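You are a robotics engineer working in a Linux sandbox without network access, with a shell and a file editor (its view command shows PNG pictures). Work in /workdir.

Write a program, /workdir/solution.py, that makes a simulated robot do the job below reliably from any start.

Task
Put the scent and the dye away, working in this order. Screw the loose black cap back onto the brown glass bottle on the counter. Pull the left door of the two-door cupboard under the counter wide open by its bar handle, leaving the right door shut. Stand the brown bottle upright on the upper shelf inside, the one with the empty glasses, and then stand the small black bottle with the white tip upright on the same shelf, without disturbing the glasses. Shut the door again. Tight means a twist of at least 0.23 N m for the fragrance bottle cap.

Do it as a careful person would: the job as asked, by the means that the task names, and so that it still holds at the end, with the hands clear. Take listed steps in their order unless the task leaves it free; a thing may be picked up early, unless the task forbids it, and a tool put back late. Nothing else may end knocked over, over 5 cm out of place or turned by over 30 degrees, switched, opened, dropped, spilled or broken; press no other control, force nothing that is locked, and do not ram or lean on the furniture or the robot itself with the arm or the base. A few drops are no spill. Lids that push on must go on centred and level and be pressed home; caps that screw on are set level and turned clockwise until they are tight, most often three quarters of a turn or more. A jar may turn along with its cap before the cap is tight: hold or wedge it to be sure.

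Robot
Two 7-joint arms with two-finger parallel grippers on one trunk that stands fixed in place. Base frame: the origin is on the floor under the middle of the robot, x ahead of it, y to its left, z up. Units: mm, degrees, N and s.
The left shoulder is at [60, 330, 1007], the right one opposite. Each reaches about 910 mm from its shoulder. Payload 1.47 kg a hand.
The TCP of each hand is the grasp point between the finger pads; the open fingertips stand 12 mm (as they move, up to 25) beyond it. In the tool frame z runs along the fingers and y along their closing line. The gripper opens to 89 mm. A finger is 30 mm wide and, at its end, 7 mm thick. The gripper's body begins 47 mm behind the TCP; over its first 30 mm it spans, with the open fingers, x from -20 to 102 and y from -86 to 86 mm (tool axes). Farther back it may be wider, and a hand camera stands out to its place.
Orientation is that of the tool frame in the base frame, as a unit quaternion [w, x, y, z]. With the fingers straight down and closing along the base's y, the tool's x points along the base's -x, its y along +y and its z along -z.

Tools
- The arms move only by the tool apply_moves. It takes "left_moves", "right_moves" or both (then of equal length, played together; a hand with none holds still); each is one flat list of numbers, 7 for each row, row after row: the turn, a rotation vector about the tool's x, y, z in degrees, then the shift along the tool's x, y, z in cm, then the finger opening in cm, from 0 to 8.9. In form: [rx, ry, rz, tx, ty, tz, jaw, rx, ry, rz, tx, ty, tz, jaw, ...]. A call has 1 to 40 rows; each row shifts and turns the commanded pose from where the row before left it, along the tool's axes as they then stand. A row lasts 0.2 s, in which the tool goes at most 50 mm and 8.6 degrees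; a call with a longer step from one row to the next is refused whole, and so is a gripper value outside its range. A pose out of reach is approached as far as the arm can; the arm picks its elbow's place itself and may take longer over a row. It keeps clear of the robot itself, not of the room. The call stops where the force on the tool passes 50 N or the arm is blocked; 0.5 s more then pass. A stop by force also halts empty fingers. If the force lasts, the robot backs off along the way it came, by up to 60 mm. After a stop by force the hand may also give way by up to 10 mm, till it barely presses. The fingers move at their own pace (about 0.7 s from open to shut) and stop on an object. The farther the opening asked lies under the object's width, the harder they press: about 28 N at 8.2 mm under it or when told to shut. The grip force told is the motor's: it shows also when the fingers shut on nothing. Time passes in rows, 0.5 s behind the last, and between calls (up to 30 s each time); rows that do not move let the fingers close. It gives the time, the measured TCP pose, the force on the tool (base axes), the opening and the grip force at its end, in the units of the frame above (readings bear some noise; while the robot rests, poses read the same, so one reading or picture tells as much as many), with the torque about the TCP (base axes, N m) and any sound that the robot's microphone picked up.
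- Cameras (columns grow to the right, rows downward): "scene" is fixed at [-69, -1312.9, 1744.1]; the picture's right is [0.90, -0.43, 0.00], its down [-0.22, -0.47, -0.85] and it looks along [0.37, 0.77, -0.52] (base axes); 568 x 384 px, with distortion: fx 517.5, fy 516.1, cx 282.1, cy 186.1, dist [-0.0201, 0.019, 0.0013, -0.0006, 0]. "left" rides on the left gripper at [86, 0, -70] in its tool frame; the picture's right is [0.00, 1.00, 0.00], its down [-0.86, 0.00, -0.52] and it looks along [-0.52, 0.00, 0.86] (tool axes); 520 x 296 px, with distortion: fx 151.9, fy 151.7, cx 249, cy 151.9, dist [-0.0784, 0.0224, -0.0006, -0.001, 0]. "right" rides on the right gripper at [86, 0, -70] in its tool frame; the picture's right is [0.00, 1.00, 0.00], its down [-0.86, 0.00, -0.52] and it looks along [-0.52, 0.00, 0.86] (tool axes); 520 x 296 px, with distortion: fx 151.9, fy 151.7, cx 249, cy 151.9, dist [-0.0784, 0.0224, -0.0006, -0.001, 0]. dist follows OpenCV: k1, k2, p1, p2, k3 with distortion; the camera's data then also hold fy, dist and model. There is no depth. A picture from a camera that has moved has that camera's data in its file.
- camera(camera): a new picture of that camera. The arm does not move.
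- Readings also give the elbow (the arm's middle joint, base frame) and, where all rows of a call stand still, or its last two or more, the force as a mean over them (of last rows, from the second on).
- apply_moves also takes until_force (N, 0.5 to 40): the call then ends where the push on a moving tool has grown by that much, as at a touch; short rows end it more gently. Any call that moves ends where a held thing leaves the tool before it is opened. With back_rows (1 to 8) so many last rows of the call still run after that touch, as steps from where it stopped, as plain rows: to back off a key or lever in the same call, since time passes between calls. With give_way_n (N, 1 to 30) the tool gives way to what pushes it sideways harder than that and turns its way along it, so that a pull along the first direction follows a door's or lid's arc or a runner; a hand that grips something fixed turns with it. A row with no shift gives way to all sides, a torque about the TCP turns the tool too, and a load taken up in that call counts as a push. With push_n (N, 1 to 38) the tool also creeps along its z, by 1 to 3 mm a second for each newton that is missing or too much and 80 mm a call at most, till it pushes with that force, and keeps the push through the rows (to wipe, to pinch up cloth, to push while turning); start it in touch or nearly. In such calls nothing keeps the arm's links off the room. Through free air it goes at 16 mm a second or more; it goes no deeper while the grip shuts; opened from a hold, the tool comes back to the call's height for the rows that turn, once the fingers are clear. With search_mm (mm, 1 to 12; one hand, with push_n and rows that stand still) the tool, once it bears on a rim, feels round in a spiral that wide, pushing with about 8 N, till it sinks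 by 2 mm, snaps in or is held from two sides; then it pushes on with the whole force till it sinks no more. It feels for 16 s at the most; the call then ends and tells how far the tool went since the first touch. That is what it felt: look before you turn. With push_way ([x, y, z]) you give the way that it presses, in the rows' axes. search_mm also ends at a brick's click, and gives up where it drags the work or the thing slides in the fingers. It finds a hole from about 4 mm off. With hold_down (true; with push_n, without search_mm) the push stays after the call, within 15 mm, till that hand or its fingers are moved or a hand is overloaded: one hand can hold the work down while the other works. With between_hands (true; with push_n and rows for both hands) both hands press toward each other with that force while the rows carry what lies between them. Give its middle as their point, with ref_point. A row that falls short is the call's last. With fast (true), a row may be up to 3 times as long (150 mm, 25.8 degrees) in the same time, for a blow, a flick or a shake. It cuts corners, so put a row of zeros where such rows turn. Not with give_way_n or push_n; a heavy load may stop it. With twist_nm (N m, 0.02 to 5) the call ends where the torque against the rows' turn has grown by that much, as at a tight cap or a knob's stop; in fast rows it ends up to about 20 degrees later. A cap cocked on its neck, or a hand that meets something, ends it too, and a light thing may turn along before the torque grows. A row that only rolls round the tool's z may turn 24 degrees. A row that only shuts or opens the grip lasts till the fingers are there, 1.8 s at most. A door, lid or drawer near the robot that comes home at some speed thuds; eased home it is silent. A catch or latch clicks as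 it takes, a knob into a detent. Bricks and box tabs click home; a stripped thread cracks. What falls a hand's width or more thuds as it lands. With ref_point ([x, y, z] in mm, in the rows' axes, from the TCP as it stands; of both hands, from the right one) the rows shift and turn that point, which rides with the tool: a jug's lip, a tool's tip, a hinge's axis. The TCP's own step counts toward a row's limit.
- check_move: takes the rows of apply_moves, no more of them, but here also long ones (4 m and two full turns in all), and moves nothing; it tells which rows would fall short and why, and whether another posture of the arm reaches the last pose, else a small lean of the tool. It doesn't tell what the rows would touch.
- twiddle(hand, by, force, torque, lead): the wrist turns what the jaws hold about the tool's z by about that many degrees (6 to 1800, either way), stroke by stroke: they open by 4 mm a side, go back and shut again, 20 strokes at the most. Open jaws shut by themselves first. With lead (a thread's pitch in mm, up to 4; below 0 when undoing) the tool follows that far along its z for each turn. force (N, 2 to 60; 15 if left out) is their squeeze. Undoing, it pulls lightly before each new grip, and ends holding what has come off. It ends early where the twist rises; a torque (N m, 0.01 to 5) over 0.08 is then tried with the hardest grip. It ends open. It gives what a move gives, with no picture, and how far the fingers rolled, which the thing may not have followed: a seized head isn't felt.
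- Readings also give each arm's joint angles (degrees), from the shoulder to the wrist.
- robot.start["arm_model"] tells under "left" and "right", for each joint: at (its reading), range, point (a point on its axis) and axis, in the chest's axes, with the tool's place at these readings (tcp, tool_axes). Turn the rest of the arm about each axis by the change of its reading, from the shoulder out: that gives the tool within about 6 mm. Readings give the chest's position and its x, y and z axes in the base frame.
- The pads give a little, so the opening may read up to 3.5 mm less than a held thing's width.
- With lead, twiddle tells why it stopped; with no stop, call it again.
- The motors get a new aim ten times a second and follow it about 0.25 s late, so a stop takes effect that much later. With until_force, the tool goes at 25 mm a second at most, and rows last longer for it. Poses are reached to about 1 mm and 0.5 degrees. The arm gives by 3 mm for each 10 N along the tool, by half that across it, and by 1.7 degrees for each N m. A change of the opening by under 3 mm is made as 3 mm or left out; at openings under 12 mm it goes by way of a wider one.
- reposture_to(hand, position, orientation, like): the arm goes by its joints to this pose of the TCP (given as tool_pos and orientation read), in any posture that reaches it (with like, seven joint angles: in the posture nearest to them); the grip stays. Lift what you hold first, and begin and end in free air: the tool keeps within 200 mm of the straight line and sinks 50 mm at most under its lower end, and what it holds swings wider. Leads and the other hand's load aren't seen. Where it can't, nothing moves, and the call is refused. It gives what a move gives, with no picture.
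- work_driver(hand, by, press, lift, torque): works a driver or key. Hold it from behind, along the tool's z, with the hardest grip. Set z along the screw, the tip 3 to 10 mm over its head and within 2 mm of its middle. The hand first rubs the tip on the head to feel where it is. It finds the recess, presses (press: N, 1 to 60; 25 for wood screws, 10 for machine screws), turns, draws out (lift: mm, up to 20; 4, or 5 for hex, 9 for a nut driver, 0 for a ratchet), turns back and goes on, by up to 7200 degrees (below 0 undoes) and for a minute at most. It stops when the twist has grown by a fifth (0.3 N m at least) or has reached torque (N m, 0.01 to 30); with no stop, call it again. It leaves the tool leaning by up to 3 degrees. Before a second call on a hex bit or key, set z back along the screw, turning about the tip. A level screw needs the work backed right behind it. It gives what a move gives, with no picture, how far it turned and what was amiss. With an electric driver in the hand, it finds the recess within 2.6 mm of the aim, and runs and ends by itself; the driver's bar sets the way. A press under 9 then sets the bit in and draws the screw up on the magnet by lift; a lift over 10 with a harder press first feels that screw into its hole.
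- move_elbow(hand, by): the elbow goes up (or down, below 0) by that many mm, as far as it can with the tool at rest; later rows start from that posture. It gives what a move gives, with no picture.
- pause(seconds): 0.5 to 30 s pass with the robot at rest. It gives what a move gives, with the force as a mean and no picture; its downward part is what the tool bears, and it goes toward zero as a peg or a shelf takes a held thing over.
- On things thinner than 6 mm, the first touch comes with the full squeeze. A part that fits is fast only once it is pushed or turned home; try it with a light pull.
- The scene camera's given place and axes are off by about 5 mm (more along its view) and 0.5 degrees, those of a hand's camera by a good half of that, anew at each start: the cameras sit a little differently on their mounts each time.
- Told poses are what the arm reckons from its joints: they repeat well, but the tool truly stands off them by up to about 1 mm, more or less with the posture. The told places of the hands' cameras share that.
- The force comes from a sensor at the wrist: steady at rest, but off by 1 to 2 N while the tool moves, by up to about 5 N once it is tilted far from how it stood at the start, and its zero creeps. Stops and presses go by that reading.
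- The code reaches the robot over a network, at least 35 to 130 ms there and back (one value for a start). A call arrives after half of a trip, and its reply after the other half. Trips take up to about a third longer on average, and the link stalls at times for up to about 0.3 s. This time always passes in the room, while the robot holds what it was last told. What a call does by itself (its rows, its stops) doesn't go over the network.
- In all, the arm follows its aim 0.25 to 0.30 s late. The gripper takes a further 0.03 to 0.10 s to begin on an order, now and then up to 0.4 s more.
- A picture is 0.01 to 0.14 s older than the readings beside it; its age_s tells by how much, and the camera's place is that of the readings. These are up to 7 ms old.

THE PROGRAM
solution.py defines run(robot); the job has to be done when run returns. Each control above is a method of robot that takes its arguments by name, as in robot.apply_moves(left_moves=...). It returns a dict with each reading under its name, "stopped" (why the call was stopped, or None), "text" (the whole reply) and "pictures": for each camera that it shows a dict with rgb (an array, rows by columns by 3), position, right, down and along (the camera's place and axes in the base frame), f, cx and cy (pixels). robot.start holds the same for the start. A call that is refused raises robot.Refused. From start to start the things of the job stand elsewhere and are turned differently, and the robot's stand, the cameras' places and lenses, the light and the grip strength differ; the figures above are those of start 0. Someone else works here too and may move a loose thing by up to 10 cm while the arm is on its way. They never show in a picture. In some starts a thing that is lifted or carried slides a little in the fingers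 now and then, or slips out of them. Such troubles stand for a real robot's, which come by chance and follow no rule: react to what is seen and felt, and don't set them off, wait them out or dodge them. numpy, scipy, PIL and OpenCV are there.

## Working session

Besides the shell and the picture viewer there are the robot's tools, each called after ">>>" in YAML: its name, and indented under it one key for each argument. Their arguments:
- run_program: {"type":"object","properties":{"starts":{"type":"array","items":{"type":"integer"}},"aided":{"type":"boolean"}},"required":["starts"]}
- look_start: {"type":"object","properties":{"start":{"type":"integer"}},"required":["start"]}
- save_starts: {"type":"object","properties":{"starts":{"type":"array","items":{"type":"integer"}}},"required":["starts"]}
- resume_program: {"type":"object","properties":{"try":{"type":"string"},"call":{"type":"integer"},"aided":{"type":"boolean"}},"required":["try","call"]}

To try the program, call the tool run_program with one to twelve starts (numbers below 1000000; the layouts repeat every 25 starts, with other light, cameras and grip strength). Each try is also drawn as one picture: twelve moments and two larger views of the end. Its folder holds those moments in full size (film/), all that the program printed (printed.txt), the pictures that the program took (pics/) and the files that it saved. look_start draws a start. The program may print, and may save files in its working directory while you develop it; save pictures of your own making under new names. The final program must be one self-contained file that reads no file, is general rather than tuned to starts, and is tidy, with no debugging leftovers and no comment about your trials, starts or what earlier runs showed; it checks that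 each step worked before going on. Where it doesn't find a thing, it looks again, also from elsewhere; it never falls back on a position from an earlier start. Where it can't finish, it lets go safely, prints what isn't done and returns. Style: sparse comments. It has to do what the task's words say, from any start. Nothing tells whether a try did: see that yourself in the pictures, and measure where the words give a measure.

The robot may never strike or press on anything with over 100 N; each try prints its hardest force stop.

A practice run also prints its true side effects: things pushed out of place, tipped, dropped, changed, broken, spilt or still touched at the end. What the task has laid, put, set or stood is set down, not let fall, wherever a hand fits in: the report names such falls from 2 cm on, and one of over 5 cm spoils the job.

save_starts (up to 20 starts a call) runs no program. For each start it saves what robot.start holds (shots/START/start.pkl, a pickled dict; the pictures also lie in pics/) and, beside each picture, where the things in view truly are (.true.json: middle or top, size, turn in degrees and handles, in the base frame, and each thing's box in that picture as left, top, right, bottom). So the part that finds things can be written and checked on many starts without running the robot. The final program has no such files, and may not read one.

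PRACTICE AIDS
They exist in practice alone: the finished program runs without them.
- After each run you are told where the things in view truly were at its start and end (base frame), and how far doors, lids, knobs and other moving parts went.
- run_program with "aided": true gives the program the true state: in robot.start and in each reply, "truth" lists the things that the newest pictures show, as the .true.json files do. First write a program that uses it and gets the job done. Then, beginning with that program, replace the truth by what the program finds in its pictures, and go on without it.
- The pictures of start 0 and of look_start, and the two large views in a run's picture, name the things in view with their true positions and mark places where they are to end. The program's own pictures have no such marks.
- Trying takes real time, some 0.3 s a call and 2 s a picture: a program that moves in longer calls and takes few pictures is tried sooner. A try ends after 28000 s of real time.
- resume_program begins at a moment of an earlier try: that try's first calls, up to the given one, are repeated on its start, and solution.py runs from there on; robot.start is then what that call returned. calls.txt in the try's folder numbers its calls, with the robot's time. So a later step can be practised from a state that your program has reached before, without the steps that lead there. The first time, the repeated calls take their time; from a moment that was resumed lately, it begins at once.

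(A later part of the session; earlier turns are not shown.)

```bash
cd /workdir; wc -l dev/src/*.py; cat dev/mk.sh; cat dev/src/a_model.py
```

```text
  315 dev/src/a_model.py
  174 dev/src/b_plan.py
   93 dev/src/c_body.py
  355 dev/src/d_sight.py
  394 dev/src/e_work.py
  479 dev/src/f_job.py
 1810 total
#!/bin/bash
# usage: mk.sh [extra files]
cd /workdir; cat dev/src/*.py "$@" > solution.py; python3 -c "import runpy; runpy.run_path('solution.py')['run']" && wc -l solution.py; python3 -m pyflakes solution.py 2>/dev/null | head
"""Cap the scent bottle, open the cupboard, shelve scent and dye, shut the door (mm, degrees, N)."""
from collections import namedtuple

import cv2
import numpy as np
from scipy import ndimage, optimize
from scipy.sparse.csgraph import dijkstra
from scipy.spatial.transform import Rotation

HANDS = ('left', 'right')
UP = np.array([0., 0., 1.])

# Furniture measures. Cupboard frame: origin under the left door's hinge, u inward, v to the left.
TOP, SHELF, DECK = 910., 520., 740.
TOP_U, TOP_V, TOP_THICK = (-40., 588.), (-790., 510.), 40.
DOOR_WIDTH, DOOR_THICK = 385., 19.
BAR_U, BAR_V, RIGHT_BAR_V, BAR_Z = -38., -349., -422., (660., 832.)
DECK_X, DECK_Y = (-130., 161.), (-455., 455.)

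# Radius and height of the things and of their parts, and the balls (height, radius) that stand for them when held.
SIZE = {'bottle': (23.5, 104.), 'dye': (14., 95.), 'cap': (14., 18.)}
BULK = {'bottle': [(23.5, 70), (14, 104)], 'dye': [(14, 63), (10, 92)], 'cap': [(14, 18)]}
BALLS = {'bottle': [(28, 25), (55, 25), (88, 17)], 'dye': [(18, 15), (40, 15), (62, 15), (84, 12)], 'cap': [(12, 9)]}

# Arm hull as capsules: link, both ends from the shoulder with all joints at zero, radius.
HULL = [(0, (0, 0, -240), (0, 0, 0), 52), (0, (0, 50, 0), (0, 50, 0), 52),
        (1, (0, 80, 0), (0, 80, 125), 50), (1, (0, 40, 125), (0, 0, 125), 52), (1, (0, 0, 165), (0, 0, 200), 50),
        (2, (25, 20, 245), (52, 28, 293), 50), (2, (52, -15, 293), (52, -15, 293), 48),
        (3, (52, -62, 293), (-25, -60, 395), 46), (3, (-25, 0, 380), (-25, 0, 480), 47),
        (4, (-25, 0, 520), (-25, -55, 600), 42), (4, (-25, -52, 635), (-25, -52, 635), 41),
        (5, (-25, 0, 635), (-25, 32, 635), 42), (5, (-63, 22, 637), (-101, 0, 635), 44),
        (5, (-101, 0, 668), (-101, 0, 700), 42), (6, (-101, 0, 735), (-101, 0, 735), 44)]
PALM = [(0, y, -118, 37) for y in (-20, 20)] + [(0, y, -88, 32) for y in (-24, 0, 24)] + \
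       [(x, y, -59, 13) for x in (-10, 10) for y in (-36, -12, 12, 36)] + \
       [(-42, y, z, 16) for y in (-8, 8) for z in (-113, -90)] + [(92, 0, -78, 19), (68, 0, -98, 10), (50, 0, -111, 10)]
ARM_MARGIN, PALM_MARGIN = 10., 3.


class Trouble(Exception):
    """A step did not work out."""


def rot_z(angle):
    a = np.radians(np.asarray(angle, float))
    c, s, o = np.cos(a), np.sin(a), np.zeros_like(a)
    return np.stack([c, -s, o, s, c, o, o, o, o + 1], -1).reshape(a.shape + (3, 3))


def aim(yaw, pitch, roll=0.):
    """Tool axes pointing along yaw, pitch below level; the camera is on top at roll 0."""
    c, s = np.cos(np.radians(pitch)), np.sin(np.radians(pitch))
    return rot_z(yaw) @ np.array([[s, 0, c], [0, -1, 0], [c, 0, -s]]) @ rot_z(roll)


def bearing(v):
    return np.degrees(np.arctan2(v[1], v[0]))


def turn_between(R0, R1):
    """Rotation vectors (base axes, radians) that take R0 to R1."""
    E = R1 @ np.swapaxes(R0, -1, -2)
    v = np.stack([E[..., 2, 1] - E[..., 1, 2], E[..., 0, 2] - E[..., 2, 0], E[..., 1, 0] - E[..., 0, 1]], -1) / 2
    s = np.linalg.norm(v, axis=-1, keepdims=True)
    return v * np.arctan2(s, (np.trace(E, axis1=-2, axis2=-1)[..., None] - 1) / 2) / np.maximum(s, 1e-12)


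def between(a, b, n):
    """n poses from just after pose a up to pose b."""
    w = Rotation.from_matrix(b[1] @ a[1].T).as_rotvec()
    return [(a[0] + (b[0] - a[0]) * f, Rotation.from_rotvec(w * f).as_matrix() @ a[1]) for f in np.arange(1, n + 1) / n]


def spaced(poses, step, turn):
    """Poses along the given ones, from after the first on, with steps no longer than given."""
    out = []
    for a, b in zip(poses, poses[1:]):
        out += between(a, b, int(span(a, b, step, turn)) + 1)
    return out


def span(a, b, step, turn):
    return max(np.linalg.norm(b[0] - a[0]) / step, np.degrees(Rotation.from_matrix(b[1] @ a[1].T).magnitude()) / turn)


def thinned(poses):
    """The poses after the first, without those that one row can skip."""
    out = poses[:1]
    for pose, after in zip(poses[1:], poses[2:]):
        if span(out[-1], after, 45, 7) >= 1:
            out.append(pose)
    return out[1:] + poses[-1:]


def tip_reach(jaw):
    """How far the fingertips stand beyond the TCP."""
    return np.sqrt(55. ** 2 - ((jaw - 18) / 2) ** 2) - 30


def finger_balls(jaw):
    tip, half = tip_reach(jaw), jaw / 2
    side = [(x, half + dy, tip - dz, 7) for x in (-8, 8) for dy, dz in ((3, 7), (4, 19), (6, 31))]
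    side += [(0, half + 13, tip - 46, 13), (0, half + 28, tip - 62, 13), (0, half / 2 + 36, -74, 12)]
    return np.array(side + [(x, -y, z, r) for x, y, z, r in side])


def block(centre, yaw, half, z, radius=0., handle=False):
    """An upright box with rounded sides. The fingers may touch a handle."""
    return centre[0], centre[1], np.cos(np.radians(yaw)), np.sin(np.radians(yaw)), *half, *z, radius, handle


def post(foot, radius, height):
    return block(foot, 0, (0, 0), (foot[2], foot[2] + height), radius)


def distance_to(X, blocks):
    x, y, z = np.ascontiguousarray(np.moveaxis(X, -1, 0), np.float32)
    best = np.full(x.shape, 1e8, np.float32)
    for cx, cy, c, s, hx, hy, z0, z1, radius, _ in np.array(blocks, np.float32):
        dx, dy = x - cx, y - cy
        a, b = np.maximum(np.abs(dx * c + dy * s) - hx, 0), np.maximum(np.abs(dy * c - dx * s) - hy, 0)
        flat = np.maximum(np.sqrt(a * a + b * b) - radius, 0)
        best = np.minimum(best, flat ** 2 + np.maximum(np.maximum(z0 - z, z - z1), 0) ** 2)
    return np.sqrt(best)


class Cupboard:
    """The counter with its cupboard, placed by the left door's hinge and its inward direction."""

    def __init__(self, x, y, yaw):
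        self.hinge, self.yaw = np.array([x, y, 0.]), yaw

    def at(self, u, v, z, door=0.):
        return self.hinge + np.stack(np.broadcast_arrays(u, v, z), -1) @ rot_z(self.yaw - door).T

    def local(self, p):
        return (p - self.hinge) @ rot_z(self.yaw)

    def bears(self, p, margin):
        u, v, _ = self.local(p)
        return TOP_U[0] + margin < u < TOP_U[1] - margin and TOP_V[0] + margin < v < TOP_V[1] - margin

    def box(self, u, v, z, door=0., handle=False):
        return block(self.at(np.mean(u), np.mean(v), 0, door), self.yaw - door,
                     (np.ptp(u) / 2, np.ptp(v) / 2), z, 0., handle)

    def blocks(self, door, touch=()):
        bar = (BAR_U - 6, 0)
        return [self.box(TOP_U, TOP_V, (TOP - TOP_THICK - 2, TOP)),
                self.box((DOOR_THICK, 590), (-20, 515), (0, 870)), self.box((-44, 20), (50, 515), (0, 830)),
                self.box((0, 590), (-785, -DOOR_WIDTH), (0, 870)),
                self.box(bar, (RIGHT_BAR_V - 6, RIGHT_BAR_V + 6), BAR_Z),
                self.box((30, 590), (-400, 0), (0, SHELF)), self.box((20, 590), (-400, 0), (848, 870)),
                self.box((215, 590), (-400, 0), (SHELF, SHELF + 100)),
                self.box((590, 900), (-2000, 900), (0, 2500)), self.box((-2000, 900), (515, 900), (0, 2500)),
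                self.box((330, 590), TOP_V, (1230, 1650)), self.box((-2000, 900), (-2000, -1100), (0, 1050)),
                self.box((0, DOOR_THICK), (-DOOR_WIDTH, 0), (150, 868), door, 'door' in touch),
                self.box(bar, (BAR_V - 6, BAR_V + 6), BAR_Z, door, 'bar' in touch),
                block((np.mean(DECK_X), 0), 0, (np.ptp(DECK_X) / 2, DECK_Y[1]), (680, DECK)),
                post((0, 0, 0), 110, 700), post((-100, 0, DECK), 45, 1000)]

    def widest(self, gap):
        """How far the door opens before it comes within gap of the robot's platform."""
        for door in np.arange(0, 94.1, .25):
            edge = self.at(np.array([0, DOOR_THICK, BAR_U - 6]), np.array([-DOOR_WIDTH, -DOOR_WIDTH, BAR_V]), 0, door)
            if ((edge[:, 0] < DECK_X[1] + gap) & (np.abs(edge[:, 1]) < DECK_Y[1] + gap)).any():
                break
        return door


class Arm:
    """Batch kinematics (joints in radians) and hull of one arm."""

    def __init__(self, model, chest):
        P, A = np.array(model['point'], float), np.array(model['axis'], float)
        A /= np.linalg.norm(A, axis=1)[:, None]
        tcp, T = np.array(model['tcp'], float), np.array(model['tool_axes'], float).T
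        for i in range(7):
            R = Rotation.from_rotvec(-np.radians(model['at'][i]) * A[i]).as_matrix()
            P[i + 1:], A[i + 1:] = (P[i + 1:] - P[i]) @ R.T + P[i], A[i + 1:] @ R.T
            tcp, T = R @ (tcp - P[i]) + P[i], R @ T
        self.points, self.axes = np.vstack([P, tcp]) + chest, A
        self.tool = Rotation.from_matrix(T).as_matrix()
        self.skew = np.array([np.cross(np.eye(3), a) for a in A])
        self.low, self.high = np.radians(np.array(model['range']).T)
        self.shoulder = self.points[0]
        self.hull = [[] for _ in range(7)]
        for link, a, b, r in HULL:
            for x in np.linspace(a, b, int(np.ceil(np.linalg.norm(np.subtract(a, b)) / r)) + 1):
                self.hull[link].append([*(x + self.shoulder - self.points[link]), r + ARM_MARGIN])

    def frames(self, q):
        q = np.atleast_2d(q)
        o, R = np.empty((len(q), 8, 3)), np.empty((len(q), 8, 3, 3))
        M, x = np.eye(3), self.shoulder
        for i, K in enumerate(self.skew):
            a = q[:, i, None, None]
            M = M @ (np.eye(3) + np.sin(a) * K + (1 - np.cos(a)) * (K @ K))
            o[:, i], R[:, i] = x, M
            x = x + M @ (self.points[i + 1] - self.points[i])
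        o[:, 7], R[:, 7] = x, M @ self.tool
        return o, R

    def poses(self, q):
        o, R = self.frames(q)
        return o[:, 7], R[:, 7]

    def jacobian(self, q):
        o, R = self.frames(q)
        w = np.einsum('nijk,ik->nij', R[:, :7], self.axes)
        return o[:, 7], R[:, 7], np.concatenate([np.cross(w, o[:, 7:] - o[:, :7]) / 300, w], 2)

    def solve(self, q, p, R, rounds, damping=1e-4):
        """Least joint motion to the poses, as the arm itself moves; gives joints and the miss in mm."""
        q = np.atleast_2d(q)
        for i in range(rounds + 1):
            x, M, J = self.jacobian(q)
            miss = np.concatenate([(p - x) / 300, turn_between(M, R)], 1)
            if i == rounds or np.abs(miss).max() < 2e-4:
                return q, np.linalg.norm(miss, axis=1) * 300
            d = (J @ np.linalg.solve(np.swapaxes(J, 1, 2) @ J + damping * np.eye(6), miss[..., None]))[..., 0]
            q = np.clip(q + d / np.maximum(1, np.abs(d).max(1, keepdims=True) / .6), self.low, self.high)

    def agility(self, q):
        J = self.jacobian(q)[2]
        return np.sqrt(np.abs(np.linalg.eigvalsh(np.swapaxes(J, 1, 2) @ J)[:, 0]))

    def slack(self, q):
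        return np.degrees(np.minimum(q - self.low, self.high - q).min(-1))


class Space:
    """One arm with its jaw opening and load among blocks and the other arm's balls."""

    def __init__(self, arm, jaw, blocks, other=None, load=None):
        self.arm, self.other, self.load = arm, other, load
        self.fixed, self.handles = [b for b in blocks if not b[-1]], [b for b in blocks if b[-1]]
        fingers = finger_balls(jaw)
        self.hand = np.vstack([np.array(PALM) + (0, 0, 0, PALM_MARGIN), fingers] + ([load.balls()] if load else []))
        self.parts = [np.array(h) for h in arm.hull] + [self.hand]
        self.link = np.concatenate([[i] * len(part) for i, part in enumerate(self.parts)])
        self.radius = np.concatenate([part[:, 3] for part in self.parts])
        self.first_palm = len(self.link) - len(self.hand)
        self.first_finger = self.first_palm + len(PALM)

    def centres(self, q):
        o, R = self.arm.frames(q)
        return np.concatenate([o[:, i, None] + part[:, :3] @ np.swapaxes(R[:, i], 1, 2)
                               for i, part in enumerate(self.parts)], 1)

    def balls(self, q):
        return np.c_[self.centres(q)[0], self.radius]

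    def outer_gaps(self, X, first):
        """Gaps of the balls from number first on, with centres X, to all that is not this arm."""
        d = distance_to(X, self.fixed)
        if self.handles:
            n = self.first_finger - first
            d[:, :n] = np.minimum(d[:, :n], distance_to(X[:, :n], self.handles))
        if self.other is not None:
            B = self.other.astype(np.float32)
            flat = X.reshape(-1, 3).astype(np.float32)
            near = ((flat > (B[:, :3] - B[:, 3:]).min(0) - 130) & (flat < (B[:, :3] + B[:, 3:]).max(0) + 130)).all(1)
            x = flat[near]
            square = (x * x).sum(1)[:, None] - 2 * x @ B[:, :3].T + (B[:, :3] ** 2).sum(1)
            apart = np.full(len(flat), 1e3, np.float32)
            apart[near] = (np.sqrt(np.abs(square)) - B[:, 3]).min(1)
            d = np.minimum(d, apart.reshape(d.shape))
        return d - self.radius[first:]

    def hand_gap(self, p, R):
        return self.outer_gaps(p[:, None] + self.hand[:, :3] @ np.swapaxes(R, 1, 2), self.first_palm).min(1)

    def gaps(self, q):
        """Smallest gap of links, palm and fingers with load, for each posture."""
        X = self.centres(q)
        first = np.argmax(self.link == 1)
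        d = self.outer_gaps(X[:, first:], first)
        out = np.minimum.reduceat(d, [0, self.first_palm - first, self.first_finger - first], 1)
        X = X.astype(np.float32)
        for a, below, spare in ((self.link == 4, 1, ARM_MARGIN), (self.link == 5, 2, ARM_MARGIN), (self.link == 6, 3, ARM_MARGIN),
                                (self.link == 7, 4, ARM_MARGIN), (self.link >= 5, 0, -ARM_MARGIN)):
            b = self.link <= below
            A, B = X[:, a], X[:, b]
            square = (A * A).sum(2)[:, :, None] - 2 * A @ np.swapaxes(B, 1, 2) + (B * B).sum(2)[:, None]
            own = (np.sqrt(np.abs(square)) - self.radius[a, None] - self.radius[b]).min((1, 2))
            out[:, 0] = np.minimum(out[:, 0], own + spare)
        return out


class Load:
    """A held thing: its foot and its up direction in the tool's axes, now and as it was gripped."""

    def __init__(self, name, foot, up):
        self.name, self.foot, self.up = name, foot, up
        self.gripped, self.seen_off = (foot, up), np.zeros(3)

    def balls(self):
        return np.array([[*(self.foot + self.up * z), r] for z, r in BALLS[self.name]])

    def lean(self, R):
        return np.degrees(np.arccos(np.clip((R @ self.up)[..., 2], -1, 1)))

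    def levelled(self, R, share=1.):
        """The tool's axes R, turned to hold the thing upright."""
        axis = np.cross(R @ self.up, UP)
        axis *= (share * np.radians(self.lean(R)) / np.maximum(np.linalg.norm(axis, axis=-1), 1e-9))[..., None]
        return Rotation.from_rotvec(axis).as_matrix() @ R

    def slid(self, slips):
        """Feet and up directions after slips: the top goes down, toward the hand and across, and tilts with that."""
        down, back, across, tilt = slips.T[..., None]
        foot, up = self.gripped
        toward, angle = np.cross((0, 1, 0), up), np.radians(back + tilt)
        ups = np.cos(angle) * up + np.sin(angle) * toward
        return foot + (80 - down) * up + back * toward + across * (0, 1, 0) - 80 * ups, ups
```

```bash
cd /workdir; cat dev/src/b_plan.py dev/src/c_body.py
```

```text
RNG = np.random.default_rng(1)
SEED_RANGE = np.radians([[-110, -60, -110, 30, -170, -80, -160], [110, 90, 110, 160, 170, 140, 160]])
JOINT_WEIGHT = np.array([1.5, 1.5, 1.2, 1.2, .8, .8, .5])
HOVER, CARRY, ARCHES = TOP + 165, 24., (0, TOP + 220, TOP + 450)


def hardship(arm, q, gaps):
    """Penalty terms per posture for nearness to things, to joint limits and to singularities."""
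    return np.c_[np.exp(-gaps / (25, 15, 12)) * (1.5, 1, 1), np.exp(-arm.slack(q) / 12), 2 * np.exp(-arm.agility(q) / .05)]


def drive(spaces, P, R, q):
    """Take each posture along its tool path; gives the numbers, joints and hardship of those that stay clear."""
    arm = spaces[0].arm
    rows, Q, worst = np.arange(len(q)), q[:, None], np.zeros((len(q), 5))
    for t, space in enumerate(spaces):
        q, miss = arm.solve(Q[:, -1], P[rows, t], R[rows, t], 5)
        gaps = space.gaps(q)
        ok = (miss < 1) & (arm.slack(q) > 3) & (np.abs(q - Q[:, -1]).max(1) < .7) & (gaps.min(1) > 0)
        worst = np.maximum(worst, hardship(arm, q, gaps))
        rows, Q, worst = rows[ok], np.concatenate([Q, q[:, None]], 1)[ok], worst[ok]
        if not len(rows):
            break
    return rows, Q[:, 1:], worst.sum(1)


def stacked(paths):
    return np.array([[p for p, _ in path] for path in paths]), np.array([[R for _, R in path] for path in paths])


def leads(p0, R0, p1, R1, height):
    """Tool paths from the poses p0, R0 to the poses p1, R1 that arch toward the height and are steep at the lower end."""
    f, p0, p1 = np.linspace(0, 1, 19)[1:, None], p0[:, None], p1[:, None]
    share = f + f * (1 - f) * np.clip((p0 - p1)[..., 2:] / 300, -1, 1) * (height > 0)
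    share = share * share * (3 - 2 * share)
    arch = 3 * f * (1 - f) * ((1 - f) * np.maximum(height - p0[..., 2:], 0) + f * np.maximum(height - p1[..., 2:], 0))
    turns = Rotation.from_matrix(R1 @ np.swapaxes(R0, 1, 2)).as_rotvec()[:, None] * share
    return (p0 + (p1 - p0) * np.where(UP, f * f * (3 - 2 * f), share) + arch * UP,
            Rotation.from_rotvec(turns.reshape(-1, 3)).as_matrix().reshape(len(p1), -1, 3, 3) @ R0[:, None])


def onward_cost(spaces, paths, q, travel):
    """For each posture, the hardship of lifting off, going to its path and along it, if no other posture is needed."""
    (p0, R0), (P, R) = travel.arm.poses(q), stacked(paths)
    X, M = leads(p0 + CARRY * UP, R0, P[:, 0], R[:, 0], ARCHES[1])
    rows, _, costs = drive([travel] * X.shape[1] + spaces, np.hstack([X, P]), np.hstack([M, R]), q)
    cost = np.full(len(q), np.inf)
    cost[rows] = costs
    return cost


def options(spaces, paths, extra, near, travel, tries=2400, keep=240):
    """Rank ways to run one of the tool paths (lists of poses, one space for each pose) from the posture near.

    Gives (cost, path number, joints along it, tool poses that lead there or None), cheapest first."""
    arm = spaces[0].arm
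    P, R = stacked(paths)
    extra = np.broadcast_to(extra, len(paths))
    alive = np.flatnonzero(np.linalg.norm(P - 247 * R[..., 2] - arm.shoulder, axis=2).max(1) < 725)
    for t, space in enumerate(spaces):
        if len(alive):
            alive = alive[space.hand_gap(P[alive, t], R[alive, t]) > 0]
    if not len(alive):
        return []
    found = []

    def effort(q):
        return .15 * np.linalg.norm((q - near) * JOINT_WEIGHT, axis=-1)

    def add(q, which, surcharge, lead):
        rows, Q, cost = drive(spaces, P[which], R[which], q)
        found.extend((c + effort(way[0]) + extra[which[i]] + surcharge[i], which[i], way, lead(i))
                     for c, i, way in zip(cost, rows, Q))

    which = np.resize(RNG.permutation(alive), min(tries, 60 * len(alive)))
    q, miss = arm.solve(RNG.uniform(*SEED_RANGE, (len(which), 7)), P[which, 0], R[which, 0], 18, 1e-3)
    ok = (miss < 3) & (arm.slack(q) > 3)
    q, which = q[ok], which[ok]
    if len(q):
        gaps = spaces[0].gaps(q)
        guess = hardship(arm, q, gaps).sum(1) + effort(q) + extra[which] + RNG.uniform(0, .7, len(q))
        order = [i for i in np.argsort(guess) if gaps[i].min() > 0]
        for first in range(0, len(order), keep):
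            part = order[first:first + keep]
            add(q[part], which[part], np.full(len(part), 3. if travel.load else 1.), lambda i: None)
            if len(found) > keep // 3:
                break

    promise = extra + 20 + RNG.uniform(0, .5, len(paths))
    for cost, i, _, _ in found:
        promise[i] = min(promise[i], cost)
    which = alive[np.argsort(promise[alive])[:keep // 2]]
    for number, height in enumerate(ARCHES):
        X, M = leads(*arm.poses(near), P[which, 0], R[which, 0], height)
        rows, Q, cost = drive([travel] * X.shape[1], X, M, np.tile(near, (len(which), 1)))
        if len(rows):
            add(Q[:, -1], which[rows], .3 * cost + .1 * number, lambda i: list(zip(X[rows[i]], M[rows[i]])))
            which = np.delete(which, rows[cost < 1.5])
        if not len(which):
            break
    return sorted(found, key=lambda option: option[0])


def rehearse(space, q, poses):
    """The joints with which the arm runs along the poses from the posture q, or None if it would not stay clear."""
    arm, path = space.arm, [q]
    for p, R in spaced([[part[0] for part in arm.poses(q)]] + list(poses), 20, 6):
        q, miss = arm.solve(path[-1], p, R, 4)
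        if miss[0] > 2:
            return None
        path.append(q[0])
    gaps = space.gaps(np.array(path))
    return path if (gaps > np.minimum(gaps[0] - 2, 0)).all() else None


def line(q0, q1, step=.05):
    return np.linspace(q0, q1, int(np.linalg.norm((q1 - q0) * JOINT_WEIGHT) / step) + 2)


def route(space, q0, q1, lean=28.):
    """A clear joint path from q0 to q1 that keeps a load upright, or None (two random trees, then short cuts)."""
    arm, load = space.arm, space.load
    ends = np.array([q0, q1])
    end_gaps = space.gaps(ends)
    if load:
        lean = max(lean, load.lean(arm.poses(ends)[1]).max() + 3)

    def apart(a, b):
        return np.linalg.norm((a[:, None] - b) * JOINT_WEIGHT, axis=2)

    def clear(q):
        need = np.minimum(wanted, (np.minimum(end_gaps, wanted) - 2 + 40 * apart(q, ends)[..., None]).min(1))
        ok = (space.gaps(q) > need).all(1) & (arm.slack(q) > min(2, arm.slack(ends).min() - .5))
        return ok & (load.lean(arm.poses(q)[1]) < lean) if load else ok

    def levelled(q):
        p, R = arm.poses(q)
        return arm.solve(q, p, load.levelled(R), 4, 1e-2)[0]

    def grown(tree, goals):
        nearest = apart(goals, tree[0]).argmin(1)
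        way = goals - tree[0][nearest]
        way *= .06 / np.maximum(np.linalg.norm(way * JOINT_WEIGHT, axis=1, keepdims=True), .36)
        steps = tree[0][nearest, None] + way[:, None] * np.arange(1, 7)[:, None]
        free = np.cumprod(clear(steps.reshape(-1, 7)).reshape(-1, 6), 1).sum(1)
        return np.vstack([tree[0], steps[free > 1, free[free > 1] - 1]]), np.r_[tree[1], nearest[free > 1]]

    def branch(tree, i):
        return [tree[0][i]] + (branch(tree, tree[1][i]) if i else [])

    def shortened(path):
        for _ in range(60):
            i, j = np.sort(RNG.choice(len(path), 2, replace=False))
            cut = line(path[i], path[j])
            if len(cut) < j - i and clear(cut).all():
                path = np.vstack([path[:i], cut, path[j + 1:]])
        return path

    for wanted, rounds in ((22, 14), (10, 30)):
        trees, tried = [(ends[:1], [0]), (ends[1:], [0])], set()
        for _ in range(rounds):
            distance = apart(trees[0][0], trees[1][0])
            pairs = [(i, distance[i].argmin()) for i in np.argsort(distance.min(1))]
            for i, j in [pair for pair in pairs if pair not in tried][:3]:
                tried.add((i, j))
                if clear(line(trees[0][0][i], trees[1][0][j])).all():
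                    stops = branch(trees[0], i)[::-1] + branch(trees[1], j)
                    return shortened(np.vstack([q0] + [line(a, b)[1:] for a, b in zip(stops, stops[1:])]))
            nodes = np.vstack([tree[0] for tree in trees])
            goals = nodes[RNG.integers(len(nodes), size=30)] + RNG.normal(0, .5, (30, 7)) * RNG.uniform(.2, 1.3, (30, 1))
            trees = [grown(tree, levelled(goals) if load else goals) for tree in trees]
    return None


class Body:
    """The robot's two arms: readings, moves and pictures."""

    def __init__(self, robot):
        self.robot, self.now = robot, robot.start
        chest = np.array(self.now['chest position'], float)
        self.arms = {hand: Arm(self.now['arm_model'][hand], chest) for hand in HANDS}
        self.jaw = {hand: min(self.width(hand), 89.) for hand in HANDS}

    def call(self, tool, **arguments):
        try:
            self.now = getattr(self.robot, tool)(**arguments)
        except self.robot.Refused as refusal:
            raise Trouble(f'{tool} was refused ({refusal})')
        return self.now['stopped']

    def pose(self, hand):
        w, x, y, z = self.now[hand + '_orientation']
        return np.array(self.now[hand + '_tool_pos'], float), Rotation.from_quat([x, y, z, w]).as_matrix()

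    def joints(self, hand):
        return np.radians(self.now[hand + '_joint angles'])

    def force(self, hand):
        return np.array(self.now[hand + '_force'], float)

    def torque(self, hand):
        return np.array(self.now[hand + '_wrist_torque'], float)

    def width(self, hand):
        return self.now[hand + '_gripper_width']

    def rows(self, hand, rows, **feel):
        """Play rows of turn (degrees) and shift (mm) in the tool's axes; gives why it stopped, if it did."""
        rows = np.array(rows, float)
        rows = np.c_[rows[:, :3], rows[:, 3:] / 10, np.full(len(rows), self.jaw[hand] / 10)]
        for first in range(0, len(rows), 40):
            if self.call('apply_moves', **{hand + '_moves': rows[first:first + 40].ravel().tolist()}, **feel):
                break
        return self.now['stopped']

    def move(self, hand, poses, step=30., turn=7., aimed=None, **feel):
        """Go along the poses; aimed is the pose last asked for, where a force holds the tool off it."""
        way = [aimed or self.pose(hand)]
        way += spaced(way + list(poses), step, turn)
        return self.rows(hand, [[*Rotation.from_matrix(R0.T @ R1).as_rotvec(degrees=True), *(R0.T @ (p1 - p0))]
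                                for (p0, R0), (p1, R1) in zip(way, way[1:])], **feel)

    def shift(self, hand, by, step=30., **feel):
        p, R = self.pose(hand)
        return self.move(hand, [(p + by, R)], step, **feel)

    def grip(self, hand, jaw):
        self.jaw[hand] = float(np.clip(jaw, 0, 89))
        self.rows(hand, np.zeros((1, 6)))
        return self.width(hand)

    def rest(self, seconds=.5):
        self.call('pause', seconds=seconds)

    def follow(self, hand, path, space):
        """Take the arm along a joint path: by rows where its own posture stays near, else by its joints."""
        arm = self.arms[hand]
        P, R = arm.poses(path)
        needed = np.minimum(space.gaps(path), 20) - 6
        at = 0
        while at < len(path) - 1 or np.abs(self.joints(hand) - path[-1]).max() > np.radians(4):
            q, ahead = self.joints(hand), []
            for i in range(at + 1, len(path)):
                q, miss = arm.solve(q, P[i], R[i], 3)
                if miss[0] > 1 or np.abs(q - path[i]).max() > np.radians(9) or arm.agility(q)[0] < .04:
                    break
                ahead.append(q[0])
            count = np.argmin(np.r_[(space.gaps(np.array(ahead)) > needed[at + 1:][:len(ahead)]).all(1), 0]) if ahead else 0
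            if count > 2 or 0 < count == len(path) - 1 - at:
                stopped = self.move(hand, zip(P[at + 1:at + 1 + count], R[at + 1:]), 45, 8)
                at += count
            else:
                last = at == len(path) - 1
                near = np.abs(path[at + 1:] - self.joints(hand)).max(1) < np.radians(13)
                at = min(at + max(np.argmin(np.r_[near, 0]), 1), len(path) - 1)
                x, y, z, w = Rotation.from_matrix(R[at]).as_quat()
                stopped = self.call('reposture_to', hand=hand, position=P[at].tolist(), orientation=[w, x, y, z],
                                    like=np.degrees(path[at]).tolist())
                if last and not stopped:
                    break
            if stopped:
                raise Trouble(f'the {hand} arm was stopped ({stopped})')
            if np.abs(self.joints(hand) - path[at]).max() > np.radians(20):
                return False
        return True
```

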